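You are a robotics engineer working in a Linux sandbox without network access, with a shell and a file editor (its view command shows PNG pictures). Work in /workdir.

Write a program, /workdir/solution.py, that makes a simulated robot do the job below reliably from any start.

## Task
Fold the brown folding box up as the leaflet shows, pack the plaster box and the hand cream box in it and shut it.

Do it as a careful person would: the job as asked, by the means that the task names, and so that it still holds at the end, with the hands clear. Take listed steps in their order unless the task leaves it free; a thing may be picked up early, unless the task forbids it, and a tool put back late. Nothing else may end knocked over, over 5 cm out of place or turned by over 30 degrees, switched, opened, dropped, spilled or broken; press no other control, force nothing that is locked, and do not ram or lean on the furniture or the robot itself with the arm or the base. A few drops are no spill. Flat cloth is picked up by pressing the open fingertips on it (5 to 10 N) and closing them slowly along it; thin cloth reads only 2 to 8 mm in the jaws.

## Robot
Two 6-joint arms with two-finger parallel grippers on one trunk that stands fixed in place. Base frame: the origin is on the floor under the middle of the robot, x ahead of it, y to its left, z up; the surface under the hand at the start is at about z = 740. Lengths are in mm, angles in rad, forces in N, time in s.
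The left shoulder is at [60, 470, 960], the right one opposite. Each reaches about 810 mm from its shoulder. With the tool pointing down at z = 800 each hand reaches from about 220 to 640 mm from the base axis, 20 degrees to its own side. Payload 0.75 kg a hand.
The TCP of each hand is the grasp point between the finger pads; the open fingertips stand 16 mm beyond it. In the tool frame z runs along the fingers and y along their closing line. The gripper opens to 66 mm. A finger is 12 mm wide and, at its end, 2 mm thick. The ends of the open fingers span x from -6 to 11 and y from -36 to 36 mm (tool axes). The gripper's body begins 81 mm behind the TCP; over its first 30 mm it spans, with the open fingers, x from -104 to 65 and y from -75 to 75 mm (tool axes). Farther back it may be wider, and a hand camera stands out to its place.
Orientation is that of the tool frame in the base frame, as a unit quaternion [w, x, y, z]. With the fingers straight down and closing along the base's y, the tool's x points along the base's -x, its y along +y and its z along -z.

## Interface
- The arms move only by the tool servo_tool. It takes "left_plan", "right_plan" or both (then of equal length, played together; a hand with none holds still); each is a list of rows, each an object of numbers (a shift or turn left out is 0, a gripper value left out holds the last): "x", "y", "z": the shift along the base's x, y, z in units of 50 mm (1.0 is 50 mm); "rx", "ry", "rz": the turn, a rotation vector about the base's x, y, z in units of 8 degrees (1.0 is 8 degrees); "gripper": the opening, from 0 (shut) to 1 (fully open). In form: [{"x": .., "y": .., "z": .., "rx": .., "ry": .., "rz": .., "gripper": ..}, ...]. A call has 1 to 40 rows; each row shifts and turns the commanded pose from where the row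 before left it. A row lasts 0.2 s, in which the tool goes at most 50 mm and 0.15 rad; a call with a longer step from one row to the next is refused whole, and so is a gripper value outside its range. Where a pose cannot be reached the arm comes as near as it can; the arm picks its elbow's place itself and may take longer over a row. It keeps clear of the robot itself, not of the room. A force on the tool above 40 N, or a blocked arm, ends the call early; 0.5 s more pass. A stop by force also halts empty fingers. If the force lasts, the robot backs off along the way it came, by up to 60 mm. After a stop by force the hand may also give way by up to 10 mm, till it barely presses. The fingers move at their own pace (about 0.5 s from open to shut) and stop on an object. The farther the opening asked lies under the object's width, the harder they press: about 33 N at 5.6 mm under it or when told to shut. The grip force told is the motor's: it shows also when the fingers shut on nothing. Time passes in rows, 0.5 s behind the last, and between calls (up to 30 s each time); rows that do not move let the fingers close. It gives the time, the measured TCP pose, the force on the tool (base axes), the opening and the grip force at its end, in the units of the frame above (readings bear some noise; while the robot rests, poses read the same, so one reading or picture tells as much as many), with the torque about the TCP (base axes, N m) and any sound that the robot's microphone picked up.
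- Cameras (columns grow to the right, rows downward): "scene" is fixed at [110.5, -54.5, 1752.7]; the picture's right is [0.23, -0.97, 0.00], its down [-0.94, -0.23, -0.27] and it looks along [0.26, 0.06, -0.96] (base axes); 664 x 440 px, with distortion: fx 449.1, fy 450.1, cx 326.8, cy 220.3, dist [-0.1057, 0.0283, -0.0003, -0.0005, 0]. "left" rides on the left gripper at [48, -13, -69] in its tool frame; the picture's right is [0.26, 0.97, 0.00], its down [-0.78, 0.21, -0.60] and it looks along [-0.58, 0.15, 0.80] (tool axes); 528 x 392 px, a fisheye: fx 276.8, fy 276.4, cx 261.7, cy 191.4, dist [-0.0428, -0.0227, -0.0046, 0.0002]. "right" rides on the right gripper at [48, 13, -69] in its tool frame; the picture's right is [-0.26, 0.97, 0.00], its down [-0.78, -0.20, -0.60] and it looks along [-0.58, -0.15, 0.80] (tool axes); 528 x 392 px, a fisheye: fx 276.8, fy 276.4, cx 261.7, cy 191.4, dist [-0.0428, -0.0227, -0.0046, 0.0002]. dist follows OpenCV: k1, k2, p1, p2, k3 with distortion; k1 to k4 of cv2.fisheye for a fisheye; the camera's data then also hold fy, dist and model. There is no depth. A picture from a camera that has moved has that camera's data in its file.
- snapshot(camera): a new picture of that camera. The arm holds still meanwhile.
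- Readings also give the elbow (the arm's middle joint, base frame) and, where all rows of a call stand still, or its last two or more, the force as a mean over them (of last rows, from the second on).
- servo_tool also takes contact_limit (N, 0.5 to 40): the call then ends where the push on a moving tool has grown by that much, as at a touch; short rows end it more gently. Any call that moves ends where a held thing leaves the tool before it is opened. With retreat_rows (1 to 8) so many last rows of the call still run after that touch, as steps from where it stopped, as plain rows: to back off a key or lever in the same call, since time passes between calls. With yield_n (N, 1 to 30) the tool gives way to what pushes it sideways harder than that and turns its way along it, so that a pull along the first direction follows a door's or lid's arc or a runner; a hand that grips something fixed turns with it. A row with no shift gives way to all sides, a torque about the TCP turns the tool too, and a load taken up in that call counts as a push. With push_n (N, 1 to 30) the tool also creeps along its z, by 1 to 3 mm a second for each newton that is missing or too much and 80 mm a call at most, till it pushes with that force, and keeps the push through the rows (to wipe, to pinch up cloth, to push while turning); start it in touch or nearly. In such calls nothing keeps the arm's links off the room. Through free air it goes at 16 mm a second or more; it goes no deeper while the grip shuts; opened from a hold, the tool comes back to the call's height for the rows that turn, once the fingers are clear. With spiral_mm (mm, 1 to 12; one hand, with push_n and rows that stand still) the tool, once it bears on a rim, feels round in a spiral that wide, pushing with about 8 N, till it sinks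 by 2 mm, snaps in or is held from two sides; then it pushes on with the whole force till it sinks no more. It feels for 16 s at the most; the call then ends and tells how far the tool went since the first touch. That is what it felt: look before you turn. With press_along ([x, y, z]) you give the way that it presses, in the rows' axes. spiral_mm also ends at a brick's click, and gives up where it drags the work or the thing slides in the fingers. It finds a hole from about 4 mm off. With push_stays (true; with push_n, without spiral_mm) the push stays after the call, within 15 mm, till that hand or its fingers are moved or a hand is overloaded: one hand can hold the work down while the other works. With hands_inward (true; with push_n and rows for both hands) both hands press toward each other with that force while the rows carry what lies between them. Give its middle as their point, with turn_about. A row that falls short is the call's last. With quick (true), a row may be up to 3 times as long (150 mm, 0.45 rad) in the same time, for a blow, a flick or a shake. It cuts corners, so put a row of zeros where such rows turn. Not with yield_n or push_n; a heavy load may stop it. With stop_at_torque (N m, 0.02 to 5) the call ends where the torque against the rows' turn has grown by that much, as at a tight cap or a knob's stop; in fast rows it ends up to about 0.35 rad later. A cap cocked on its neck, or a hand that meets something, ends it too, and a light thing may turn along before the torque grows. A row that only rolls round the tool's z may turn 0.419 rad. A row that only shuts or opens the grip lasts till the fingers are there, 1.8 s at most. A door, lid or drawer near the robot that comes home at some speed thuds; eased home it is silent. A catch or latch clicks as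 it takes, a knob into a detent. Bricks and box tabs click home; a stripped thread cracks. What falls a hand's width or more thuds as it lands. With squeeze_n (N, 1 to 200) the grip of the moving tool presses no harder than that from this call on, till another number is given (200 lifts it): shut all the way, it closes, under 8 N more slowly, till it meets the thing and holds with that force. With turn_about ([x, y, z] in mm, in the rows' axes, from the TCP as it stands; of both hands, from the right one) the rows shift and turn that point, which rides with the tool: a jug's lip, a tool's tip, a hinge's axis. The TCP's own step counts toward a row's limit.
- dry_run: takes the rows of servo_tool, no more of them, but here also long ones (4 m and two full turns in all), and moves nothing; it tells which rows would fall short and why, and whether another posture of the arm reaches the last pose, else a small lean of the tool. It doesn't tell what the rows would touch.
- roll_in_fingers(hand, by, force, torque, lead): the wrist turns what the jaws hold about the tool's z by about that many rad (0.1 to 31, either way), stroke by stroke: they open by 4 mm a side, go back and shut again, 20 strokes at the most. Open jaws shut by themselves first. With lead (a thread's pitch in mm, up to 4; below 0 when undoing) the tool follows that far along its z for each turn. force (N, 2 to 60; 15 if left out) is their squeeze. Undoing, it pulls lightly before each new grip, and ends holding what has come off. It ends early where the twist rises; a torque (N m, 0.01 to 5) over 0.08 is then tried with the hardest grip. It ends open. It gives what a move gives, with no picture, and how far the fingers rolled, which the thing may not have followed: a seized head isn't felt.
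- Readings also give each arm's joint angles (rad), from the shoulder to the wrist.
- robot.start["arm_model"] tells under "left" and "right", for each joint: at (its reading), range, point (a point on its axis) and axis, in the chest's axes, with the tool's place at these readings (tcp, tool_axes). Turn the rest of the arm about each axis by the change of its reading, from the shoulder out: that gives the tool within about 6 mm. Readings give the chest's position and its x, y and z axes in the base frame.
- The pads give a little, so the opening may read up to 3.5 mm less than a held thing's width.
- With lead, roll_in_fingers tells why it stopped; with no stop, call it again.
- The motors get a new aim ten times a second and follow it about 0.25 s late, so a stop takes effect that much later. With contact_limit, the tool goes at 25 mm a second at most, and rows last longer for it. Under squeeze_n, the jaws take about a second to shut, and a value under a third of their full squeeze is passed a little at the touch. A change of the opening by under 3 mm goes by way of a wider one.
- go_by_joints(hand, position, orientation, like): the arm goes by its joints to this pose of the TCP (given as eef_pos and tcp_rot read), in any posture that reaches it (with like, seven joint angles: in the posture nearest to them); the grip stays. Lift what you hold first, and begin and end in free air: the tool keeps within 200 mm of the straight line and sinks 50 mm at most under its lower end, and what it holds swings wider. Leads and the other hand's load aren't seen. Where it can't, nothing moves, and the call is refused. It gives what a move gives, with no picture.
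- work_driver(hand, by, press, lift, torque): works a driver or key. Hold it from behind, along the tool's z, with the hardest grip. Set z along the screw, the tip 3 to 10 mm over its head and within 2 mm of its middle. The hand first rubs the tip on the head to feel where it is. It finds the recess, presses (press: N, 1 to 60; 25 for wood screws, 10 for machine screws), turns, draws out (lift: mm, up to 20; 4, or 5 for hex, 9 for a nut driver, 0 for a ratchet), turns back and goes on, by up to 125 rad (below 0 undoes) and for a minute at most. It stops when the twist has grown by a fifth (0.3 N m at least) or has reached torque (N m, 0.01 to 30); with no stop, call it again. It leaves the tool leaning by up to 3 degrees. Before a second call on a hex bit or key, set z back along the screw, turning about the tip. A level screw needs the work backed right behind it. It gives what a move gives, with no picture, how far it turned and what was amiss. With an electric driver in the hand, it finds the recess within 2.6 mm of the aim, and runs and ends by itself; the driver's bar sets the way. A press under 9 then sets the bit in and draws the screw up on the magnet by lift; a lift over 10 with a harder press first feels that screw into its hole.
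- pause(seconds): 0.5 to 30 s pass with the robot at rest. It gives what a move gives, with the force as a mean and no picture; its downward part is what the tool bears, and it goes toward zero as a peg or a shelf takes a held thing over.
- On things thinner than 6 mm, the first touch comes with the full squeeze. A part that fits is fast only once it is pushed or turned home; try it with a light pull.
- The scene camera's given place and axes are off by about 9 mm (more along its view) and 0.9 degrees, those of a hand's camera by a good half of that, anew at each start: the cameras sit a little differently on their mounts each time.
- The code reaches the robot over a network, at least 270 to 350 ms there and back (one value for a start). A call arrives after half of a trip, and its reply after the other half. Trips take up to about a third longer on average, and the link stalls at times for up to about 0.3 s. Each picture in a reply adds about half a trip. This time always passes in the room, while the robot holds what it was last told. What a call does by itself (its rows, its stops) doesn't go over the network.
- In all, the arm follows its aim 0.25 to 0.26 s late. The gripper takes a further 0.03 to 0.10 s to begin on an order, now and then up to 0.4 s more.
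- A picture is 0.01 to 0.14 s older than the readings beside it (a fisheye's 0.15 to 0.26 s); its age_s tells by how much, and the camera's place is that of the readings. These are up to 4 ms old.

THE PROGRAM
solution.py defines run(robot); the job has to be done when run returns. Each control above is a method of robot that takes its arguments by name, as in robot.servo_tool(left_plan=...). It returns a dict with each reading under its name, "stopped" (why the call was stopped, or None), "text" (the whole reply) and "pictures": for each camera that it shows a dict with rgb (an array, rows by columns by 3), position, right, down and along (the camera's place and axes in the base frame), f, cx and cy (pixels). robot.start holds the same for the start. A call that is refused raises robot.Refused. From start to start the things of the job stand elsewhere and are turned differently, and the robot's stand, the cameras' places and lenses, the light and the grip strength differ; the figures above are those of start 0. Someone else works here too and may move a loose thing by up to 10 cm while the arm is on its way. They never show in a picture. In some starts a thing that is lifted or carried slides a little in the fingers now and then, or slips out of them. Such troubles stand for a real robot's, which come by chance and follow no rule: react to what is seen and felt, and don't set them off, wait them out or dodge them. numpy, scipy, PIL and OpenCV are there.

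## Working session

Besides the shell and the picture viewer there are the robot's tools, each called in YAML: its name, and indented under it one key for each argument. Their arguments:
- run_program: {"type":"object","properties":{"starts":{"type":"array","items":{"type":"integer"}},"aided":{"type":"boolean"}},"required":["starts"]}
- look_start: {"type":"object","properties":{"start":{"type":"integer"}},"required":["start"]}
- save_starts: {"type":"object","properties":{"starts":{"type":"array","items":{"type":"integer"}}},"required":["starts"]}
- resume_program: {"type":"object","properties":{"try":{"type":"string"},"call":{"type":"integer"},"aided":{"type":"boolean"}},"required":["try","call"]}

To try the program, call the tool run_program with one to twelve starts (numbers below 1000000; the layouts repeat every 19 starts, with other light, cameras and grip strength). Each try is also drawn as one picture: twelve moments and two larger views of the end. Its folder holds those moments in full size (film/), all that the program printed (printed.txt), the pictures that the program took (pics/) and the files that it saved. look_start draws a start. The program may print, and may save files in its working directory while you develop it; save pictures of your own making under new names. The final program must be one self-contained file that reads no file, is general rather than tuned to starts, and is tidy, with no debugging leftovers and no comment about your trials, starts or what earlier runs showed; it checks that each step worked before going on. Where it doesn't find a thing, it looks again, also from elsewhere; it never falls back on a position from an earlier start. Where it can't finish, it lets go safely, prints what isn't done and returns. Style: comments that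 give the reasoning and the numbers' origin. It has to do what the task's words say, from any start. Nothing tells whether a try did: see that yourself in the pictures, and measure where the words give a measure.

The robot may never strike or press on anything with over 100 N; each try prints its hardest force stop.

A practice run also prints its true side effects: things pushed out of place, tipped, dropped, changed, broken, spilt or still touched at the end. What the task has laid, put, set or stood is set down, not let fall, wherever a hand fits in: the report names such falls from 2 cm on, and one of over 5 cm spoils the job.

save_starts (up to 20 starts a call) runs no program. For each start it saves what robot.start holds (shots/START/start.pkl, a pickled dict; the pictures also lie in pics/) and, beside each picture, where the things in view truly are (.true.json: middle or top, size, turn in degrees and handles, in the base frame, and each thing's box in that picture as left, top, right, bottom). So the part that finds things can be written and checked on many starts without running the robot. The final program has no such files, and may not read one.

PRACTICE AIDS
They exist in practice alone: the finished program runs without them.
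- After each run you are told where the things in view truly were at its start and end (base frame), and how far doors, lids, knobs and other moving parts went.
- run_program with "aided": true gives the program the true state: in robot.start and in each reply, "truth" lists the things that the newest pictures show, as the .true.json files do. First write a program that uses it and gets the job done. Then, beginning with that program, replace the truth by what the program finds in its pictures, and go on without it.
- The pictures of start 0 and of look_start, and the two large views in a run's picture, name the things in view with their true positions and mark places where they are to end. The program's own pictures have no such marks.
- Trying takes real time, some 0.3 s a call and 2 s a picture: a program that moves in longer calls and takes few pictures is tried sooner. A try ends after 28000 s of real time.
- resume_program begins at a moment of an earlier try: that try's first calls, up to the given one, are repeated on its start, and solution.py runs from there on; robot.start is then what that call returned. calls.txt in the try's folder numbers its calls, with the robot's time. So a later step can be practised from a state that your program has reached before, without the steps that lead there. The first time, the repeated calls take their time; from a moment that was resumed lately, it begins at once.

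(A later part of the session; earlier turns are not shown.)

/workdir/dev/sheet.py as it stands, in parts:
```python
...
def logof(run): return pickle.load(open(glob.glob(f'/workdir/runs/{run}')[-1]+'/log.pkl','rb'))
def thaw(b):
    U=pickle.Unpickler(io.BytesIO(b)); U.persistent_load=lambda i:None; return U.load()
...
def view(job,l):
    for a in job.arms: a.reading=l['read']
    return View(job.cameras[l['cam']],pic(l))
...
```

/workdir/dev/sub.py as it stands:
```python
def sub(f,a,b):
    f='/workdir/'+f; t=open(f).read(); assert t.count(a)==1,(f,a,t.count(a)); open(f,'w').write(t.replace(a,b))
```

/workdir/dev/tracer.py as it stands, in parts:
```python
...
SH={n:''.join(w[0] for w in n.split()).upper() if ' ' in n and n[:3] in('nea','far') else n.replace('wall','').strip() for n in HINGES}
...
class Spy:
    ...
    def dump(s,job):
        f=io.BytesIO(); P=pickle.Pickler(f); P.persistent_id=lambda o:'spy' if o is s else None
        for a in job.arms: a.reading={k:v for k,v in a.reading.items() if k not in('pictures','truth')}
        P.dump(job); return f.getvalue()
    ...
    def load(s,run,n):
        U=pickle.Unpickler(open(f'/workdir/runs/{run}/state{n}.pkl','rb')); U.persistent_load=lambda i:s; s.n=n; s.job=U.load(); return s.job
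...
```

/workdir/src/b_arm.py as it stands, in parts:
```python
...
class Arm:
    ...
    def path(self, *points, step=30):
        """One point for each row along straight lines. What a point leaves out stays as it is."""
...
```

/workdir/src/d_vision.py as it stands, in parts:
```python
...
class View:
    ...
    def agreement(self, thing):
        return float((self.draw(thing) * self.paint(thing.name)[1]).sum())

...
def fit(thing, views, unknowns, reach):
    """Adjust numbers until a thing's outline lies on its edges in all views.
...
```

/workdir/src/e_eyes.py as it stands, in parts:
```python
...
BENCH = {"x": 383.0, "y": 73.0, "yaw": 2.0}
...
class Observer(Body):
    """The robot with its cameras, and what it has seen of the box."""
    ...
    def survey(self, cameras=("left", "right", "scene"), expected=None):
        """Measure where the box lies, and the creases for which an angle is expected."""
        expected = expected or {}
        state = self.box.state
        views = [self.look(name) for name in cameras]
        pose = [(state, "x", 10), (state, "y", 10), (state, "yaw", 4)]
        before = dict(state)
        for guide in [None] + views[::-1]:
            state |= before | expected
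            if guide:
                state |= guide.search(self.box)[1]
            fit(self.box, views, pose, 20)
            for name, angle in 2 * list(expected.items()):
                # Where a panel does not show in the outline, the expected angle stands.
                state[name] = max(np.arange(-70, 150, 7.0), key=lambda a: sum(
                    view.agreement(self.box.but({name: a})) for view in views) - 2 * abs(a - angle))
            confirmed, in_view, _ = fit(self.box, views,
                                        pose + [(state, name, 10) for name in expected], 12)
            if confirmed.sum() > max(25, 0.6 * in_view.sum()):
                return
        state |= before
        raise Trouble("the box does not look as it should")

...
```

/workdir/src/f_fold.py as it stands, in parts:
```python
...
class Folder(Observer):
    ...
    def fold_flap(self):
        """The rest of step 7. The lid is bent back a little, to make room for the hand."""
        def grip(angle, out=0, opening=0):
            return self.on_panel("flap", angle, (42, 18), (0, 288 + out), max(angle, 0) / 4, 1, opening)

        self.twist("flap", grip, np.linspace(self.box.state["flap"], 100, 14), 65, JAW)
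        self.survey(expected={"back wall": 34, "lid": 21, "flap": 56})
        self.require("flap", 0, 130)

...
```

run_program:
  starts: [310,314,333]
  aided: true

```text
start 310: the program ran to its end; ended at 1000 s after 404 calls; force stops 0; side effects: none; picture: runs/094_start310/film.png
truly, at the start (base frame, mm): brown folding box middle [412.0, 75.0, 741.0], turned 28.0 degrees; plaster box middle [567.0, -120.0, 751.0], turned -144.0 degrees; brown folding box inside top [412.0, 77.0, 743.0], turned 28.0 degrees; hand cream box middle [478.0, -262.0, 753.0], turned 107.0 degrees; brown folding box left front ear middle [360.0, -68.0, 741.0], turned to -0.0 degrees (shut 90.0, open 0.0); brown folding box left back ear middle [265.0, 113.0, 741.0], turned to 0.0 degrees (shut 90.0, open 0.0); brown folding box left side middle [312.0, 23.0, 741.0], turned to -0.0 degrees (shut 90.0, open 0.0); brown folding box left lid wing middle [227.0, 209.0, 741.0], turned to 0.0 degrees (shut 90.0, open 0.0); brown folding box back wall middle [364.0, 167.0, 741.0], turned to -0.0 degrees (shut 90.0, open 0.0); brown folding box inner wall middle [488.0, -68.0, 741.0], turned to -0.0 degrees (shut 90.0, open 0.0); brown folding box wall top middle [475.0, -42.0, 741.0], turned to -0.0 degrees (shut 90.0, open 0.0); brown folding box lid middle [319.0, 253.0, 741.0], turned to -0.0 degrees (shut 90.0, open 0.0); brown folding box front wall middle [461.0, -16.0, 741.0], turned to -0.0 degrees (shut 90.0, open 0.0); yellow-taped parcel middle [338.0, -385.0, 761.0], turned -93.0 degrees; brown folding box right back ear middle [465.0, 219.0, 741.0], turned to 0.0 degrees (shut 90.0, open 0.0); brown folding box lid flap middle [275.0, 336.0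, 741.0], turned to 0.0 degrees (shut 90.0, open 0.0)
truly, at the end (base frame, mm): brown folding box wall top middle [384.0, -6.0, 794.0], turned to 94.8 degrees (shut 90.0, open 0.0); brown folding box front wall middle [384.0, -9.0, 768.0], turned to 89.5 degrees (shut 90.0, open 0.0); brown folding box back wall middle [381.0, 146.0, 768.0], turned to 87.8 degrees (shut 90.0, open 0.0); brown folding box inner wall middle [384.0, -2.0, 768.0], turned to 84.4 degrees (shut 90.0, open 0.0); brown folding box lid flap middle [384.0, 3.0, 767.0], turned to 85.2 degrees (shut 90.0, open 0.0); brown folding box lid middle [382.0, 75.0, 792.0], turned to 94.6 degrees (shut 90.0, open 0.0); brown folding box right lid wing middle [464.0, 74.0, 771.0], turned to 92.5 degrees (shut 90.0, open 0.0); brown folding box left lid wing middle [301.0, 71.0, 771.0], turned to 92.2 degrees (shut 90.0, open 0.0); brown folding box right side middle [469.0, 70.0, 768.0], turned to 90.1 degrees (shut 90.0, open 0.0); brown folding box left side middle [296.0, 66.0, 768.0], turned to 90.1 degrees (shut 90.0, open 0.0); leaflet middle [731.0, 191.0, 873.0], turned -90.0 degrees; yellow-taped parcel middle [338.0, -385.0, 761.0], turned -93.0 degrees; green face cloth middle [458.0, 583.0, 758.0], its own corners [[379.0, 585.0, 745.0], [461.0, 515.0, 743.0], [606.0, 630.0, 743.0], [356.0, 632.0, 743.0]], 39% lying open; orange-taped parcel middle [338.0, -478.0, 766.0], turned -87.0 degrees
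truly, parts that move: brown folding box left front ear turns from 90 (shut) to 0 (open) degrees: -0 at the start, -76.2 to 148.7 on the way, 89.6 at the end; brown folding box left back ear turns from 90 (shut) to 0 (open) degrees: 0 at the start, -69.7 to 148.9 on the way, 89.5 at the end; brown folding box left side turns from 90 (shut) to 0 (open) degrees: -0 at the start, -0 to 160.3 on the way, 90.1 at the end; brown folding box left lid wing turns from 90 (shut) to 0 (open) degrees: 0 at the start, 0 to 155.4 on the way, 92.2 at the end; brown folding box back wall turns from 90 (shut) to 0 (open) degrees: -0 at the start, -1.7 to 90.5 on the way, 87.8 at the end; brown folding box inner wall turns from 90 (shut) to 0 (open) degrees: -0 at the start, -1.5 to 108.3 on the way, 84.4 at the end; brown folding box wall top turns from 90 (shut) to 0 (open) degrees: -0 at the start, -0.2 to 97.3 on the way, 94.8 at the end; brown folding box lid turns from 90 (shut) to 0 (open) degrees: -0 at the start, -0.5 to 94.6 on the way, 94.6 at the end

start 314: the program ran to its end; ended at 1106 s after 478 calls; force stops 0; side effects: none; picture: runs/094_start314/film.png
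truly, at the start (base frame, mm): brown folding box middle [427.0, 254.0, 741.0], turned -21.0 degrees; plaster box middle [455.0, -29.0, 751.0], turned 104.0 degrees; brown folding box inside top [427.0, 255.0, 743.0], turned -21.0 degrees; hand cream box middle [352.0, -82.0, 753.0], turned 105.0 degrees; brown folding box back wall middle [463.0, 350.0, 741.0], turned to -0.0 degrees (shut 90.0, open 0.0); brown folding box left back ear middle [357.0, 390.0, 741.0], turned to 0.0 degrees (shut 90.0, open 0.0); brown folding box left side middle [321.0, 294.0, 741.0], turned to -0.0 degrees (shut 90.0, open 0.0); brown folding box right back ear middle [569.0, 309.0, 741.0], turned to 0.0 degrees (shut 90.0, open 0.0); brown folding box right side middle [532.0, 213.0, 741.0], turned to -0.0 degrees (shut 90.0, open 0.0); yellow-taped parcel middle [338.0, -235.0, 761.0], turned -93.0 degrees; brown folding box lid middle [498.0, 442.0, 741.0], turned to 0.0 degrees (shut 90.0, open 0.0); brown folding box front wall middle [390.0, 157.0, 741.0], turned to -0.0 degrees (shut 90.0, open 0.0); brown folding box left lid wing middle [404.0, 481.0, 741.0], turned to 0.0 degrees (shut 90.0, open 0.0); brown folding box inner wall middle [369.0, 102.0, 741.0], turned to -0.0 degrees (shut 90.0, open 0.0); brown folding box left front ear middle [284.0, 198.0, 741.0], turned to -0.0 degrees (shut 90.0, open 0.0); brown folding box wall top middle [379.0, 129.0, 741.0], turned to -0.0 degrees (shut 90.0, open 0.0)
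truly, at the end (base frame, mm): brown folding box wall top middle [388.0, -10.0, 794.0], turned to 91.6 degrees (shut 90.0, open 0.0); brown folding box front wall middle [388.0, -13.0, 768.0], turned to 89.5 degrees (shut 90.0, open 0.0); brown folding box back wall middle [380.0, 141.0, 768.0], turned to 87.7 degrees (shut 90.0, open 0.0); brown folding box inner wall middle [388.0, -6.0, 768.0], turned to 87.7 degrees (shut 90.0, open 0.0); brown folding box lid flap middle [387.0, -1.0, 768.0], turned to 85.6 degrees (shut 90.0, open 0.0); brown folding box lid middle [384.0, 71.0, 792.0], turned to 94.1 degrees (shut 90.0, open 0.0); brown folding box right lid wing middle [465.0, 72.0, 772.0], turned to 92.8 degrees (shut 90.0, open 0.0); brown folding box left side middle [298.0, 60.0, 768.0], turned to 90.1 degrees (shut 90.0, open 0.0); brown folding box right side middle [470.0, 68.0, 768.0], turned to 90.3 degrees (shut 90.0, open 0.0); yellow-taped parcel middle [338.0, -235.0, 761.0], turned -93.0 degrees; orange-taped parcel middle [338.0, -328.0, 766.0], turned -87.0 degrees; purple-taped parcel middle [338.0, -421.0, 763.0], turned -91.0 degrees; route basket middle [515.0, -421.0, 787.0], turned -90.0 degrees; leaflet middle [751.0, 366.0, 873.0], turned -101.0 degrees
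truly, parts that move: brown folding box back wall turns from 90 (shut) to 0 (open) degrees: -0 at the start, -1.8 to 90.5 on the way, 87.7 at the end; brown folding box left back ear turns from 90 (shut) to 0 (open) degrees: 0 at the start, -68.8 to 146.8 on the way, 89.5 at the end; brown folding box left side turns from 90 (shut) to 0 (open) degrees: -0 at the start, -0 to 159.8 on the way, 90.1 at the end; brown folding box right back ear turns from 90 (shut) to 0 (open) degrees: 0 at the start, -70 to 149.3 on the way, 89.5 at the end; brown folding box right side turns from 90 (shut) to 0 (open) degrees: -0 at the start, -0 to 159.7 on the way, 90.3 at the end; brown folding box lid turns from 90 (shut) to 0 (open) degrees: 0 at the start, -0.6 to 94.1 on the way, 94.1 at the end; brown folding box front wall turns from 90 (shut) to 0 (open) degrees: -0 at the start, -0 to 90.5 on the way, 89.5 at the end; brown folding box left lid wing turns from 90 (shut) to 0 (open) degrees: 0 at the start, 0 to 155.4 on the way, 92.3 at the end
Trying to pack the hand cream box: the hand cream box does not lie well in the box.

start 333: the program ran to its end; ended at 1054 s after 442 calls; force stops 0; side effects: none; picture: runs/094_start333/film.png
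truly, at the start (base frame, mm): brown folding box middle [427.0, 254.0, 741.0], turned -21.0 degrees; plaster box middle [455.0, -29.0, 751.0], turned 104.0 degrees; brown folding box inside top [427.0, 255.0, 743.0], turned -21.0 degrees; hand cream box middle [352.0, -82.0, 753.0], turned 105.0 degrees; yellow-taped parcel middle [338.0, -235.0, 761.0], turned -93.0 degrees; brown folding box inner wall middle [369.0, 102.0, 741.0], turned to -0.0 degrees (shut 90.0, open 0.0); brown folding box left back ear middle [357.0, 390.0, 741.0], turned to 0.0 degrees (shut 90.0, open 0.0); brown folding box back wall middle [463.0, 350.0, 741.0], turned to -0.0 degrees (shut 90.0, open 0.0); brown folding box wall top middle [379.0, 129.0, 741.0], turned to -0.0 degrees (shut 90.0, open 0.0); orange-taped parcel middle [338.0, -328.0, 766.0], turned -87.0 degrees; brown folding box left side middle [321.0, 294.0, 741.0], turned to -0.0 degrees (shut 90.0, open 0.0); brown folding box left lid wing middle [404.0, 481.0, 741.0], turned to 0.0 degrees (shut 90.0, open 0.0); brown folding box lid middle [498.0, 442.0, 741.0], turned to 0.0 degrees (shut 90.0, open 0.0); brown folding box front wall middle [390.0, 157.0, 741.0], turned to -0.0 degrees (shut 90.0, open 0.0); brown folding box right front ear middle [496.0, 118.0, 741.0], turned to -0.0 degrees (shut 90.0, open 0.0); brown folding box right back ear middle [569.0, 309.0, 741.0], turned to 0.0 degrees (shut 90.0, open 0.0)
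truly, at the end (base frame, mm): brown folding box wall top middle [401.0, 6.0, 794.0], turned to 92.0 degrees (shut 90.0, open 0.0); brown folding box front wall middle [402.0, 2.0, 768.0], turned to 89.5 degrees (shut 90.0, open 0.0); brown folding box back wall middle [395.0, 157.0, 768.0], turned to 87.7 degrees (shut 90.0, open 0.0); brown folding box inner wall middle [401.0, 10.0, 768.0], turned to 87.2 degrees (shut 90.0, open 0.0); brown folding box lid flap middle [401.0, 14.0, 768.0], turned to 85.7 degrees (shut 90.0, open 0.0); brown folding box lid middle [398.0, 86.0, 792.0], turned to 94.1 degrees (shut 90.0, open 0.0); brown folding box left lid wing middle [317.0, 80.0, 772.0], turned to 92.8 degrees (shut 90.0, open 0.0); brown folding box right lid wing middle [479.0, 87.0, 772.0], turned to 92.6 degrees (shut 90.0, open 0.0); brown folding box right side middle [485.0, 83.0, 768.0], turned to 90.1 degrees (shut 90.0, open 0.0); brown folding box left side middle [312.0, 75.0, 768.0], turned to 90.1 degrees (shut 90.0, open 0.0); yellow-taped parcel middle [338.0, -235.0, 761.0], turned -93.0 degrees; orange-taped parcel middle [338.0, -328.0, 766.0], turned -87.0 degrees; leaflet middle [751.0, 366.0, 873.0], turned -101.0 degrees; purple-taped parcel middle [338.0, -421.0, 763.0], turned -91.0 degrees; route basket middle [516.0, -423.0, 787.0], turned -90.0 degrees
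truly, parts that move: brown folding box inner wall turns from 90 (shut) to 0 (open) degrees: -0 at the start, -3.1 to 108.2 on the way, 87.2 at the end; brown folding box left back ear turns from 90 (shut) to 0 (open) degrees: 0 at the start, -70.2 to 151.6 on the way, 89.5 at the end; brown folding box back wall turns from 90 (shut) to 0 (open) degrees: -0 at the start, -1.6 to 90.5 on the way, 87.7 at the end; brown folding box wall top turns from 90 (shut) to 0 (open) degrees: -0 at the start, -0.1 to 97.5 on the way, 92 at the end; brown folding box left side turns from 90 (shut) to 0 (open) degrees: -0 at the start, -0 to 160.4 on the way, 90.1 at the end; brown folding box left lid wing turns from 90 (shut) to 0 (open) degrees: 0 at the start, 0 to 156 on the way, 92.8 at the end; brown folding box lid turns from 90 (shut) to 0 (open) degrees: 0 at the start, -0.5 to 94.1 on the way, 94.1 at the end; brown folding box front wall turns from 90 (shut) to 0 (open) degrees: -0 at the start, -0 to 90.5 on the way, 89.5 at the end
Trying to pack the plaster box: stopped in row 7 (right hand): the held thing left the tool; the commanded pose is now the measured one.
```

```bash
cd /workdir; cat > dev/moved.py <<'E'
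import pickle,sys,numpy as np,glob
for d in sorted(glob.glob(f'/workdir/runs/{sys.argv[1]}*/log.pkl')):
    L=pickle.load(open(d,'rb')); last={}
    for e in L:
        for n,t in e['T'].items():
            if 'box' in n or 'centre' not in t: continue
            c=np.array(t['centre'],float)
            if n in last and abs(c-last[n]).max()>0.9: print(d.split('/')[-2],e['n'],e['tag'],n,c-last[n])
            last[n]=c
E
python3 dev/moved.py 094; python3 dev/moved.py 091; python3 dev/moved.py 084; grep -n "MARK" runs/094_start314/log.txt | cut -c1-70 | sed -n '1p;12,14p'; A=22 B=75 W=170 dev/lf 094_start314 'slide_blank|see err'
```

```text
094_start314 79 pinpoint:127 route basket [ 0. -1.  0.]
094_start333 58 pinpoint:127 route basket [ 1. -3.  0.]
091_start78 52 seek:73 green face cloth [0. 2. 0.]
091_start78 293 raise_back:344 green face cloth [-3.  1. -1.]
084_start40 49 seek:73 green face cloth [0. 1. 0.]
084_start40 271 raise_back:343 green face cloth [  0. -21.  -3.]
084_start48 58 pinpoint:120 route basket [ 4. -9.  0.]
69:136 == MARK 0 lay the blank out t=182
272:380 == MARK 11 fold the flap in t=628
318:435 == MARK 12 pack the hand cream box t=691
338:457 == MARK 13 pack the plaster box t=717
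22    cal err [-2.5 -2.6 -0.4] 218/219 158/160 149/150 108/111 146/146 112/112 216/217 173/174 90/92
22    off [ 0.1 -0.1  0.3  0.7 -0.3  1.9] [-0.5 -0.1  0.2  0.6  2.2 -2.2]
24 overlook:67 R(22,-476,280) e(1,2,0) F(-1,-2,-1) 
26    seek hand [-3.  0. -1.]
27    seek plas [-4. -2.  0.]
29 overlook:67 R(21,-478,279) e(1,0,-1) F(0,4,-1) 
33 overlook:67 R(20,-478,279) e(-1,0,-1) F(1,1,-1) 
35    seek hand [-3. -0. -1.]
35    plan hand 104 (10,0) (556,-142,75)
36 pick_up:147 R(61,-351,116) e(0,2,-1) F(-1,-3,1) 
37    pin True [-4.6 -1.5 -0.7] 91/91 [0.2 0.5 0.3]
38 pick_up:149 R(50,-346,53) e(-2,-1,0) F(0,0,0) w54 
39    pin True [-4.5 -1.8 -0.8] 91/91 [0.1 0.4 0.2]
40 pick_up:154 R(47,-339,9) e(-2,0,0) F(-2,-2,2) w54 
41 pick_up:157 R(47,-338,8) e(-2,1,0) F(0,6,5) w32 g33 
42 pick_up:161 R(49,-341,80) e(1,-2,2) F(0,1,-3) w32 g33 cream(353,-86,84,105,0)
43 bring:165 R(264,-318,77) e(-1,-2,-1) F(-3,-5,0) w32 g33 cream(560,-142,81,75,1)
44 set_down:171 R(264,-319,14) e(-1,-3,0) F(-1,1,0) w32 g33 cream(560,-143,18,76,1)
45 set_down:173 R(265,-315,9) e(0,2,3) F(-1,-4,2) w32 g34 cream(562,-139,13,76,0)
46 set_down:175 R(267,-318,5) e(2,-1,-1) F(2,3,0) w44 
47 set_down:176 R(264,-314,56) e(-1,3,2) F(1,0,-2) w44 
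48 set_down:177 R(268,-336,117) e(1,-1,0) F(3,5,1) 
49    pin True [-6.4 -1.9 -1.1] 69/69 [0.3 0.7 0.3]
50    seek plas [-4. -2.  0.]
50    plan plas 104 (10,0) (466,-169,15)
51 pick_up:147 R(135,-267,116) e(-2,1,-1) F(-2,-5,-1) 
52    pin True [-5.1 -2.2 -0.5] 83/84 [0.2 0.4 0.4]
53 pick_up:149 R(127,-261,52) e(-2,-2,-1) F(0,0,1) 
54    pin True [-4.5 -2.6 -0.5] 80/82 [0.2 0.3 0.3]
55 pick_up:154 R(125,-253,10) e(0,0,1) F(-2,-4,1) 
56 pick_up:157 R(126,-252,10) e(0,0,1) F(-2,-6,1) w50 g33 
57 pick_up:161 R(127,-253,80) e(1,0,1) F(1,1,-2) w50 g32 plaster(457,-30,81,104,0)
58 bring:165 R(193,-375,78) e(-1,1,-1) F(2,5,-2) w50 g33 plaster(471,-166,79,16,1)
59 set_down:171 R(195,-376,17) e(1,-1,2) F(0,0,4) w50 g32 plaster(473,-168,12,15,1)
60 set_down:173 R(196,-375,16) e(2,1,9) F(-5,-5,17) w50 g32 
61 set_down:175 R(195,-374,7) e(1,2,1) F(-2,-2,3) w62 
62 set_down:176 R(195,-376,54) e(1,-1,1) F(0,-1,-2) w62 
63 set_down:177 R(177,-386,116) e(-1,1,-1) F(3,4,-1) w64 
64    pin True [-6.7 -1.4  0.5] 68/68 [0.4 0.3 0.5]
65    seek plas [-3. -6.  5.]
65    plan plas 20 (10,0) (466,-169,15)
66 pick_up:147 R(187,-388,118) e(0,1,1) F(-3,-3,1) w64 
67    pin True [-6.5 -2.   0.7] 60/60 [0.4 0.3 0.5]
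68 pick_up:149 R(191,-378,51) e(1,1,-2) F(-2,-3,1) w64 
69    pin True [-7.  -2.3  0.3] 52/52 [0.2 0.2 0.4]
70 pick_up:154 R(197,-373,10) e(1,1,1) F(-1,-3,3) w64 
71 pick_up:157 R(197,-373,9) e(2,2,0) F(3,4,12) w50 g32 
72 pick_up:161 R(194,-374,79) e(-2,0,0) F(1,0,-2) w50 g33 plaster(472,-166,80,16,0)
73 bring:165 R(194,-376,78) e(0,-1,0) F(3,2,-2) w50 g33 
74 set_down:171 R(192,-377,14) e(-2,-1,0) F(0,0,1) w50 g33 plaster(469,-168,16,15,1)
75 set_down:173 R(196,-377,9) e(2,-1,3) F(-3,-3,3) w50 g33 plaster(473,-169,11,15,0)
Trying to pack the hand cream box: the hand cream box does not lie well in the box.
```

```bash
cd /workdir; A=30 B=60 W=170 dev/lf 094_start333 'slide_blank|see err|pin True|pick_up'; A=381 B=436 W=170 dev/lf 094_start314 'zzz'; python3 - <<'E'
import pickle
L=pickle.load(open('/workdir/runs/094_start333/log.pkl','rb'))
print(L[-1]['T']['route basket']); print(L[-1]['T']['yellow-taped parcel']); print(list(L[-1]['T']))
E
```

```text
31    pin True [-4.3 -5.  -0.9] 100/100 [0.2 0.5 0.3]
33    pin True [-4.3 -5.2 -0.9] 97/97 [0.2 0.4 0.2]
37 bring:165 R(265,-314,78) e(1,-1,0) F(-4,-5,-1) w32 g32 cream(562,-138,83,75,0)
38 set_down:171 R(264,-313,14) e(-1,0,-1) F(1,0,2) w32 g32 cream(561,-136,18,76,0)
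39 set_down:173 R(265,-313,9) e(1,0,2) F(-1,-1,4) w32 g32 cream(562,-136,13,75,0)
40 set_down:175 R(264,-312,6) e(0,1,0) F(-3,-4,0) w44 
41 set_down:176 R(265,-311,53) e(1,2,0) F(1,1,-2) w44 
42 set_down:177 R(266,-335,116) e(-1,-3,-1) F(1,3,-2) 
43    pin True [-6.2 -5.5 -0.5] 77/77 [0.3 0.7 0.3]
44    seek plas [-4. -5.  0.]
44    plan plas 104 (10,0) (457,-178,15)
46    pin True [-4.7 -5.5 -0.6] 86/86 [0.2 0.4 0.4]
48    pin True [-4.8 -6.1 -0.7] 74/74 [0.2 0.3 0.3]
52 bring:165 R(188,-384,77) e(-1,0,-1) F(2,4,-1) w49 g32 plaster(462,-174,79,16,1)
53 set_down:171 R(188,-386,13) e(0,-2,-2) F(0,0,0) w49 g32 plaster(462,-176,14,16,1)
54 set_down:173 R(189,-382,9) e(1,2,3) F(-1,-3,4) w49 g32 plaster(464,-172,11,16,0)
55 set_down:175 R(187,-381,7) e(-2,3,1) F(-2,4,5) w61 
56 set_down:176 R(190,-384,54) e(2,0,1) F(0,1,-2) w62 
57 set_down:177 R(172,-395,116) e(0,0,-1) F(3,3,-1) 
58    pin True [-6.1 -3.8 -0.2] 74/76 [0.3 0.3 0.5]
59    see err [-1.5 -6.1 -0.7] 182/183
Trying to pack the plaster box: stop
383    see err [ -3.  -13.8  -0.4] 39/51 270/297
384    seek hand [-3. -3.  0.]
384    plan hand 76 (10,0) (343,60,92)
385 pick_up:147 R(166,-224,118) e(1,1,1) F(-5,-2,0) 
386    pin True [-5.5 -2.1 -1.2] 66/66 [0.3 0.7 0.4]
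387 pick_up:149 R(164,-214,53) e(-1,-1,0) F(1,0,1) w54 
388    pin True [-5.3 -1.9 -0.8] 80/80 [0.2 0.6 0.2]
389 pick_up:154 R(168,-205,9) e(0,0,0) F(-5,-3,0) w54 
390 pick_up:157 R(168,-206,9) e(0,0,0) F(-3,-1,3) w33 g33 
391 pick_up:161 R(168,-203,81) e(0,2,2) F(1,0,-3) w33 g34 cream(562,-137,84,76,0)
392 bring:165 R(-37,6,81) e(1,2,0) F(-4,-6,0) w33 g33 cream(348,62,87,93,0)
394    see err [-3.5 -7.1 -0.4] 226/258 242/268
395 set_down:171 R(-38,-1,29) e(0,2,11) F(-1,-2,11) w33 g32 cream(346,62,35,93,20)
396 set_down:173 R(-35,6,9) e(3,1,0) F(1,-1,8) w33 g33 lid=24 box(386,80,3,0) cream(349,69,16,93,0)
397 set_down:175 R(-39,3,5) e(-1,-3,-5) F(-1,-1,-1) w44 
398 set_down:176 R(-38,4,50) e(0,-1,-6) F(0,-1,-2) w44 
399 set_down:177 R(-37,-17,117) e(1,-4,-3) F(3,6,-1) 
400    pin True [-4.1  3.3 -0.7] 90/103 [0.2 0.5 0.3]
402    see err [-3.2 -6.  -0.1] 83/116 273/288
402 TROUBLE Trouble('the hand cream box does not lie well in the box') ['pack:226']
403 let_go:53 L(-53,226,270) e(1,0,0) F(3,-2,0) 
404 let_go:55 L(-51,241,359) e(2,-1,0) F(-3,1,-2) 
405 let_go:53 R(-39,-19,119) e(-1,0,0) F(-2,-3,0) 
406 let_go:55 R(-39,-34,208) e(0,0,-1) F(1,0,-1) box(384,78,2,0)
410    see err [-3.  -5.7 -0.6] 271/299 45/51 268/283
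413    see err [-3.1 -8.8 -0.5] 42/53 269/281
415 overlook:67 R(-120,-265,279) e(0,0,-1) F(2,2,0) 
417    seek hand [-5.  4. -1.]
417    plan hand 92 (10,0) (343,69,92)
418 pick_up:147 R(-36,-15,117) e(1,-2,-3) F(-3,-5,0) 
419    pin True [-4.   1.1 -0.7] 92/94 [0.2 0.7 0.3]
420 pick_up:149 R(-37,-2,55) e(0,3,-1) F(-2,-2,0) w54 
421    pin True [-3.9 -1.2 -1. ] 85/86 [0.1 0.5 0.2]
422 pick_up:154 R(-37,1,13) e(0,1,1) F(-2,-5,1) w54 
423 pick_up:157 R(-38,0,13) e(-1,0,1) F(4,7,-1) w32 g33 back=38 cream(347,65,17,93,0)
424 pick_up:161 R(-36,0,81) e(1,0,0) F(1,2,-3) w32 g33 box(385,75,3,0) cream(349,65,85,93,0)
425 bring:165 R(-39,4,79) e(-1,0,-2) F(-4,-5,0) w32 g33 cream(346,69,83,93,0)
427    see err [-3.2 -6.5 -0.6] 205/238 241/264
428 set_down:171 R(-39,3,14) e(0,-2,-3) F(0,1,0) w32 g33 cream(346,66,18,93,1)
429 set_down:173 R(-38,15,12) e(1,1,3) F(1,1,13) w32 g33 cream(346,78,16,93,0)
430 set_down:175 R(-39,10,4) e(-1,-3,-5) F(1,2,5) w44 
431 set_down:176 R(-40,13,59) e(-1,0,2) F(0,0,-2) w44 
432 set_down:177 R(-38,-6,120) e(0,0,0) F(4,5,0) 
433    pin True [-3.2 -1.3 -0.8] 92/95 [0.2 0.5 0.3]
435    see err [-3.6 -5.  -0.3] 95/129 240/278
435 == MARK 12 pack the hand cream box t=691
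Trying to pack the hand cream box: the hand cream box does not lie well in the box.
{'name': 'route basket', 'centre': [516.0, -423.0, 787.0], 'size': [400.0, 156.0, 94.0], 'yaw': -90.0, 'tilt': 0, 'foot_top_z': [740.0, 834.0]}
{'name': 'yellow-taped parcel', 'centre': [338.0, -235.0, 761.0], 'size': [54.0, 104.0, 42.0], 'yaw': -93.0, 'tilt': 0, 'foot_top_z': [740.0, 782.0]}
['box', 'plaster box', 'box inside', 'hand cream box', 'yellow-taped parcel', 'box inner wall', 'box left back ear', 'box back wall', 'box wall top', 'orange-taped parcel', 'box left side', 'box left lid wing', 'box lid', 'box front wall', 'box right front ear', 'box right back ear', 'purple-taped parcel', 'red-taped parcel', 'green-taped parcel', 'route basket', 'box left front ear', 'box lid flap', 'box right lid wing', 'box right side', 'leaflet']
```

```bash
cd /workdir; python3 - <<'E'
import pickle,cv2,numpy as np
L=pickle.load(open('/workdir/runs/094_start333/log.pkl','rb'))
es=[e for e in L if 40<=e['n']<=60]; print([(e['n'],e['cam']) for e in es])
ims=[cv2.resize(cv2.imdecode(e['pic']['rgb'],1)[...,::-1],(600,420)) for e in es[-2:]]
cv2.imwrite('tmp/a.png',np.hstack(ims))
E
```

```text
[(43, 'right'), (44, 'scene'), (46, 'right'), (48, 'right'), (58, 'right'), (59, 'scene')]
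```

View /workdir/tmp/a.png

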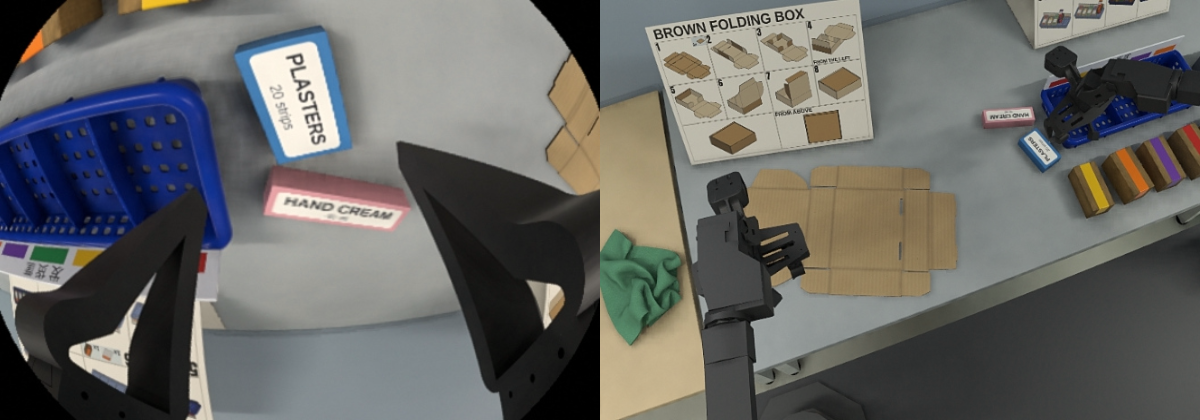

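```bash
cd /workdir; grep -E "see err|cal err| off " runs/094_start314/log.txt | cut -c1-150 | awk 'NR<3 || NR>6' | tail -48; cat dev/sheet.py
```

```text
22    cal err [-2.5 -2.6 -0.4] 218/219 158/160 149/150 108/111 146/146 112/112 216/217 173/174 90/92
22    off [ 0.1 -0.1  0.3  0.7 -0.3  1.9] [-0.5 -0.1  0.2  0.6  2.2 -2.2]
135    cal err [-2.9 -3.6 -0.4] 196/197 148/149 145/145 109/111 111/111 124/135 134/136 103/107 111/112 143/145 180/180 131/132 112/114 136/136 84/85 
135    off [ 0.1 -0.2  0.3  0.8 -0.2  2. ] [-0.6 -0.3  0.3  0.6  2.2 -2.3]
140    see err [-2.7 -3.8 -0.4] 100/102 171/171
147    see err [-2.6 -3.5 -0.5] NS 11/11~1 87/90 153/160
159    see err [-3.  -4.1 -0.4] NS 95/95~0 NFE -42/-42~1 NBE -38/-38~1 119/120 129/129 195/196
163    see err [-3.  -4.  -0.3] 85/87 183/187
170    see err [-3.2 -3.3 -0.5] FS 31/30~1 79/79 207/217
184    see err [-3.  -3.8 -0.5] FS 96/95~0 FFE -44/-42~2 FBE -39/-39~2 112/112 126/126 199/202
188    see err [-2.8 -3.6 -0.4] 110/113 198/200
201    see err [-3.1 -4.1 -0.5] FBE 83/88~10 FS 89/88~0 126/127 130/130 196/200
205    see err [-3.  -3.8 -0.5] 104/104 193/197
218    see err [-3.  -4.  -0.3] NBE 92/87~9 NS 89/89~0 138/138 95/97 211/211
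222    see err [-2.9 -3.9 -0.3] 74/76 238/238
235    see err [-3.  -3.6 -0.6] NFE 87/89~6 NS 88/87~0 101/103 109/110 214/216
239    see err [-3.1 -3.7 -0.5] 101/104 225/229
252    see err [-3.4 -3.5 -0.5] FFE 84/88~10 FS 90/89~0 97/101 104/105 218/218
256    see err [-3.3 -3.4 -0.5] 99/100 229/230
263    see err [-3.3 -3.9 -0.4] top 1/-0~1 50/52 227/229
270    see err [-3.  -5.3 -0.4] top 32/24~1 44/51 231/233
275    see err [-3.7 -3.7 -0.5] front 66/64~1 top 50/44~1 32/33 229/238
304    see err [-3.1 -3.8 -0.3] front 91/90~1 109/111 54/56 220/222
324    see err [-3.  -5.1 -0.2] back 49/47~1 lid 26/26~1 236/237 33/36 107/111
333    see err [-3.2 -0.8 -0.3] 208/248 54/56 86/112
339    see err [-3.  -5.5 -0.4] back 43/45~1 lid 34/26~1 163/181 31/35 107/115
350    see err [-3.  -4.5 -0.1] back 45/46~1 lid 27/26~1 flap -34/-36~1 NW 89/93~4 233/238 34/35 269/276
354    see err [-3.  -5.1 -0.3] back 44/46~1 lid 27/26~1 78/84 35/35 265/269
365    see err [-3.1 -4.3 -0.2] back 45/45~1 lid 27/26~1 flap -35/-36~2 FW 94/93~2 229/230 31/35 280/289
369    see err [-3.1 -5.6 -0.4] back 44/45~1 lid 27/26~1 175/176 34/35 205/208
380    see err [-3.4 -7.2 -0.4] back 34/37~2 lid 28/25~2 flap 13/56~1 267/299 34/36 266/286
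383    see err [ -3.  -13.8  -0.4] 39/51 270/297
394    see err [-3.5 -7.1 -0.4] 226/258 242/268
402    see err [-3.2 -6.  -0.1] 83/116 273/288
410    see err [-3.  -5.7 -0.6] 271/299 45/51 268/283
413    see err [-3.1 -8.8 -0.5] 42/53 269/281
427    see err [-3.2 -6.5 -0.6] 205/238 241/264
435    see err [-3.6 -5.  -0.3] 95/129 240/278
438    see err [ -2.9 -12.8  -0.6] 38/48 258/273
449    see err [-3.1 -6.6 -0.6] 235/282 233/257
457    see err [ -3.3 -12.4  -0.6] 69/106 264/280
463    see err [-3.3 -2.9 -0.5] lid 65/65~1 flap 57/56~9 9/10 244/257
469    see err [-3.5 -2.5 -0.4] lid 76/80~0 flap 134/94~7 66/72 278/284
478    see err [-3.  -3.2 -0.2] lid 87/94~0 flap 91/86~10 101/106 98/101 169/176
"""sheet.py run n1 n2 ... : logged pictures (call numbers, or a-b) with the estimated (green) and true (red) outline"""
from tracer import *
from base0 import sheet
import glob,os
def logof(run): return pickle.load(open(glob.glob(f'/workdir/runs/{run}')[-1]+'/log.pkl','rb'))
def thaw(b):
    U=pickle.Unpickler(io.BytesIO(b)); U.persistent_load=lambda i:None; return U.load()
def pic(l): return l['pic']|{'rgb':cv2.imdecode(l['pic']['rgb'],1)}
def view(job,l):
    for a in job.arms: a.reading=l['read']
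    return View(job.cameras[l['cam']],pic(l))
def outline(im,v,t,col): cv2.drawContours(im,cv2.findContours(v.draw(t),cv2.RETR_LIST,cv2.CHAIN_APPROX_NONE)[0],-1,col,1)
def tile(L,i):
    l=L[i]; im=pic(l)['rgb']; S=next((x for x in L[i:i+3] if 'survey' in x),None); c=np.array([332,220])
    if S and not os.environ.get('RAW'):
        j=thaw(S['survey']['job']); v=view(j,l); outline(im,v,j.box.but(l['true']),(255,0,0)); outline(im,v,j.box.but(S['after']),(0,255,0)); c=v.project(j.box.to_base([0,30,0])).astype(int)
        if l['cam']=='scene': c=np.clip(c,(132,98),(531,341)); im=cv2.resize(im[c[1]-98:c[1]+98,c[0]-132:c[0]+132],(528,392),interpolation=cv2.INTER_CUBIC)
    im=cv2.resize(im,(528,392)); cv2.putText(im,f"{l['n']} {l['cam'][0]} {l['tag']}",(5,385),0,0.6,(255,255,0),2); return im
if __name__=='__main__':
    ims=[]
    for a in sys.argv[1:]:
        if '_' in a: L=logof(a); continue
        lo,hi=(list(map(int,a.split('-')))*2)[:2]; ims+=[tile(L,i) for i,l in enumerate(L) if lo<=l['n']<=hi]
    cols=int(os.environ.get('C',min(3,len(ims)))); sheet(ims,cols,'/workdir/tmp/a.png',float(os.environ.get('S',0.8)))
```

```bash
cd /workdir/dev; S=1 python3 sheet.py 094_start314 378-383 393; for f in ../runs/084*/log.txt ../runs/09*/log.txt; do echo -n "$(basename $(dirname $f)) "; awk '/MARK 10/{p=1} /MARK 13/{p=0} p' $f | grep "see err" | tail -n +2 | sed -E 's/.*\[ *[-0-9.]+ +([-0-9.]+) .*\](.*flap [-0-9]+\/[0-9]+)?.*/\1\2/; s/~[0-9]+//g' | tr '\n' ' '; grep "cal err" $f | tail -1 | cut -c8-34; done
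```

```text
084_start37 -2.3 back 41/39 lid 19/22 flap 55/56 -1.8 -1.8 -1.8 -1.9 cal err [ 6.5 -2.5 -0.7] 23
084_start39 -5.3 back 41/38 lid 19/24 flap 55/57 -5.5 -6.1 -5.9 -5.2 al err [ 0.6 -6.5 -0.3] 230
084_start40 -1.4 back 40/38 lid 20/24 flap 17/56 -1.1 back 39/38 lid 23/24 flap 17/56 -2. -2.8 back 39/34 lid 19/24 flap 57/59 -1. -0.9 -0.7 -0.8 -0.5 -1.4 al err [-4.2 -1.6  0.4] 184
084_start44 -0.8 back 37/38 lid 26/24 flap 53/57 -2. -2.2 -2.2 -2.1 al err [-4.3 -2.7  0.2] 234
084_start45 -2.7 back 40/38 lid 22/24 flap 54/56 -2. -2.1 -1.8 -2.3 al err [-5.8 -2.3  0.2] 231
084_start48 -5.2 back 38/38 lid 24/24 flap 54/56 -4.8 -4.9 -4.8 -5. cal err [-2.5 -4.5 -0.2] 23
084_start50 -3.7 back 39/39 lid 23/23 flap 52/56 -3.3 -3.2 -3.4 -3.4 al err [-2.5 -3.   0.3] 236
084_start51 -1.7 back 40/38 lid 21/24 flap 54/57 -1.9 -2.5 -1.9 -2.4 cal err [-1.6 -2.4  0.5] 22
084_start65 -3.3 back 42/38 lid 21/25 flap 55/55 -1.6 -2.6 -1.6 -1.2 al err [ 0.7 -2.1  0.7] 234
091_start13 -3.9 back 37/39 lid 25/23 flap 9/56 -3.1 -3.7 -3.3 -3.2 -3.5 -3. cal err [-3.2 -2.5  0.5] 13
091_start215 -2.2 back 41/38 lid 19/24 flap 56/56 -2.3 -2. -2.3 -2.4 -2.4 -2.8 cal err [-4.1 -2.7  0.2] 22
091_start222 -0.8 back 42/39 lid 19/23 flap 18/56 -1. -0.3 -2.1 -1. -1. -1.3 cal err [-2.5 -1.5  0.3] 13
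091_start225 -3.3 back 38/38 lid 24/24 flap 46/56 -2.3 -3. -3. -2.5 -2.6 -2.4 al err [ 2.  -2.5 -0.3] 213
091_start244 -2.6 back 39/37 lid 23/24 flap 56/56 -1.8 -2.2 -2. -1.9 -2.2 -2. al err [ 1.6 -2.8 -0.2] 214
091_start78 -2.9 back 39/39 lid 24/23 flap 7/56 -2.7 -8.3 -3.3 -2.4 -7.6 -3.2 al err [-5.3 -2.8  0.4] 104
091_start88 -3. back 37/37 lid 26/25 flap 13/56 -2.2 -2.4 -2.4 -2. -1.9 -2.4 cal err [-1.8 -2.4  0.2] 22
091_start90 -6.4 back 39/38 lid 24/25 flap 54/56 -5.3 -6.4 -5.3 -5.2 -6.2 -5.1 al err [ 2.5 -5.5 -0.5] 230
091_start91 -6.8 back 40/40 lid 22/21 flap 53/56 -7.1 -6. -7.4 -7.3 -6.1 -7.2 al err [-0.  -8.2 -1. ] 231
094_start310 -1.7 back 37/38 lid 24/23 flap 53/57 -2.2 -0.9 -2.8 -2.7 -2.1 -2.8 al err [-3.5 -3.1  0.2] 235
094_start314 -7.2 back 34/37 lid 28/25 flap 13/56 -13.8 -7.1 -6. -5.7 -8.8 -6.5 -5. -12.8 -6.6 -12.4 cal err [-2.9 -3.6 -0.4] 19
094_start333 -5.3 back 38/37 lid 25/25 flap 21/56 -5. -4.9 -4.5 -4.9 -4.7 -5. -5. -4.8 -5.3 cal err [-3.5 -5.1 -0.5] 22
```

View /workdir/tmp/a.png

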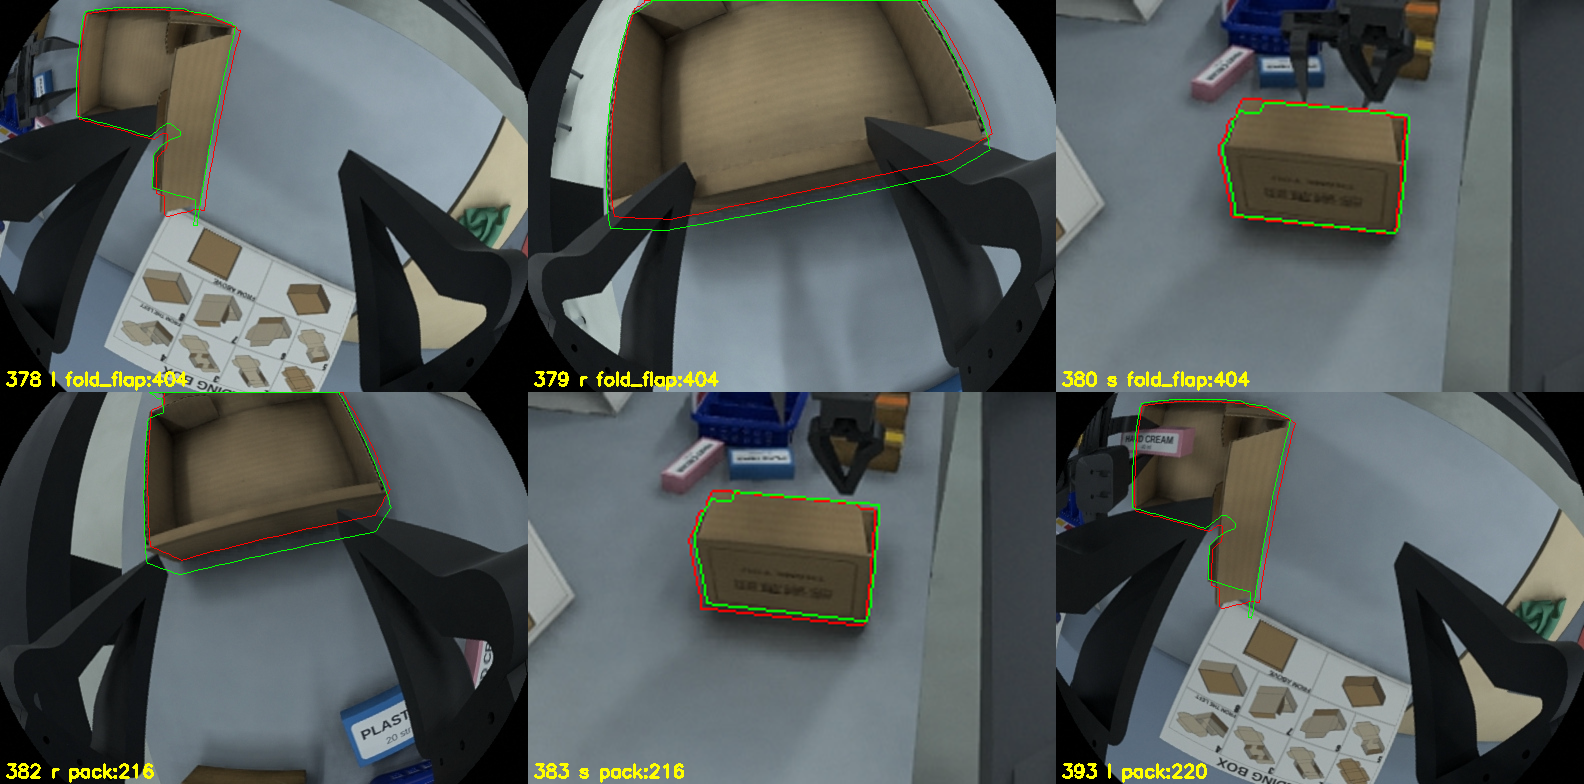

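```bash
cd /workdir/dev; cat > replay.py <<'E'
"""replay.py out.pkl runs... : run the logged surveys again with the present code"""
from sheet import *
import multiprocessing
def one(run):
    L=logof(run); out=[]; base=None
    for i,l in enumerate(L):
        if 'survey' not in l: continue
        S=l['survey']; j=thaw(S['job']); ls=L[i+1-S['count']:i+1]
        if base is None and l['tag'].startswith('loosen'): base=np.array([l['after'][k]-l['true'][k] for k in BENCH])
        if base is None or not S['expected']: continue
        vs={x['cam']:view(j,x) for x in ls}; j.look=vs.get; E=dict(S['expected'])
        if l['tag'].startswith('fold_flap'): E|={'back wall':38,'lid':24}
        try: Observer.survey(j,tuple(vs),E); ok=1
        except Trouble: ok=0
        def err(st): return np.array([st[k]-l['true'][k] for k in BENCH])-base,{k:st[k]-l['true'].get(k,np.nan) for k in E}
        out.append((run,l['n'],l['tag'].split(':')[0]+' '+','.join(SH[k] for k in E),ok,err(l['after']),err(j.box.state)))
    return out
if __name__=='__main__':
    runs=[os.path.basename(d) for a in sys.argv[1:] for d in sorted(glob.glob(f'/workdir/runs/{a}*')) if os.path.exists(d+'/log.pkl')]
    R=sum(multiprocessing.Pool(2).map(one,runs,1),[]); pickle.dump(R,open('/workdir/tmp/replay.pkl','wb'))
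    for tag in dict.fromkeys(r[2] for r in R):
        rs=[r for r in R if r[2]==tag]
        print(f'{tag:34}',len(rs),'FAIL'*sum(1-r[3] for r in rs),*[f"| {np.abs([r[w][0] for r in rs]).max(0)[:2]} "+' '.join(f"{min(r[w][1][k] for r in rs):.0f}..{max(r[w][1][k] for r in rs):.0f}" for k in rs[0][w][1]) for w in(4,5)])
E
python3 - <<'E'
from sub import sub
sub('src/e_eyes.py','''            fit(self.box, views, pose, 20)
            for name, angle in 2 * list(expected.items()):
                # Where a panel does not show in the outline, the expected angle stands.
                state[name] = max(np.arange(-70, 150, 7.0), key=lambda a: sum(
                    view.agreement(self.box.but({name: a})) for view in views) - 2 * abs(a - angle))
            confirmed, in_view, _ = fit(self.box, views,
                                        pose + [(state, name, 10) for name in expected], 12)
''','''            fit(self.box, views, unknowns, 20)
            for name, angle in 2 * list(expected.items()):
                # Where a panel does not show in the outline, the expected angle stands.
                state[name] = max(np.arange(state[name] % 7 - 70, 150, 7), key=lambda a: sum(
                    view.agreement(self.box.but({name: a})) for view in views) - 2 * abs(a - angle))
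            confirmed, in_view, _ = fit(self.box, views, unknowns, 12)
''')
sub('src/e_eyes.py','''        pose = [(state, "x", 10), (state, "y", 10), (state, "yaw", 4)]
''','''        unknowns = [(state, "yaw", 4)] + [(state, key, 10) for key in ("x", "y", *expected)]
''')
sub('src/f_fold.py','{"back wall": 34, "lid": 21, "flap": 56}','{"back wall": 38, "lid": 24, "flap": 56}')
E
time OMP_NUM_THREADS=1 python3 replay.py 084 091 094
```

```text
loosen_side NS                     21  | [0.9 0.7] -0..1 | [0.9 0.7] -1..2
raise_side NS,NFE,NBE              21  | [0.5 0.5] -0..1 -1..1 -0..1 | [0.5 0.5] -0..1 -1..1 -0..1
loosen_side FS                     21  | [0.7 0.9] -0..2 | [0.8 0.9] -0..2
raise_side FS,FFE,FBE              21  | [0.8 0.7] -0..1 -3..0 -1..3 | [0.8 0.8] -0..1 -3..1 -0..10
fold_ear FBE,FS                    21  | [1.  0.5] -7..2 -0..1 | [1.  0.6] -7..-0 -0..1
fold_ear NBE,NS                    21  | [0.4 0.6] -6..9 0..1 | [0.4 0.6] -4..2 -0..1
fold_ear NFE,NS                    21  | [0.6 0.5] -3..9 0..1 | [0.7 0.5] -2..7 0..1
fold_ear FFE,FS                    21  | [0.8 0.6] -5..1 0..1 | [0.8 0.6] -4..3 0..1
raise_front top                    45  | [1.1 5.8] -2..28 | [1.1 6. ] -2..25
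raise_front front,top              21  | [1. 4.] -0..6 1..7 | [1.  2.5] -1..4 3..8
lock_front front                   21  | [0.7 0.8] -1..2 | [0.7 0.9] -1..1
raise_back back,lid                21  | [1. 2.] -1..6 -3..1 | [1.  2.2] -1..6 -3..2
twist back,lid                     64  | [0.8 3. ] -3..9 -11..8 | [0.9 3. ] -3..9 -11..6
fold_wing back,lid,flap,NW         21  | [1.  1.8] -1..3 -4..1 2..3 -12..4 | [1.  1.6] -1..4 -5..1 2..3 -7..7
fold_wing back,lid,flap,FW         21  | [0.9 2.4] -2..1 -1..2 -5..8 -0..4 | [0.9 2.5] -2..1 -1..2 -6..8 -0..4
fold_flap back,lid,flap            22  | [1.2 3.4] -3..5 -5..3 -49..-0 | [1.1 1.8] -3..6 -6..4 -4..1
tuck_flap lid,flap                 42  | [1.3 2.7] -4..1 -50..41 | [1.3 2.7] -4..1 -34..38
shut lid,flap                      21  | [1.7 6.6] -8..1 -23..7 | [1.7 6.6] -8..16 -24..4
attempt back,lid,flap              2  | [0.8 1. ] 1..1 -1..-1 -39..-35 | [0.7 1. ] 0..0 -0..0 -28..-1
real	2m22.203s
user	4m33.304s
sys	0m0.346s
```

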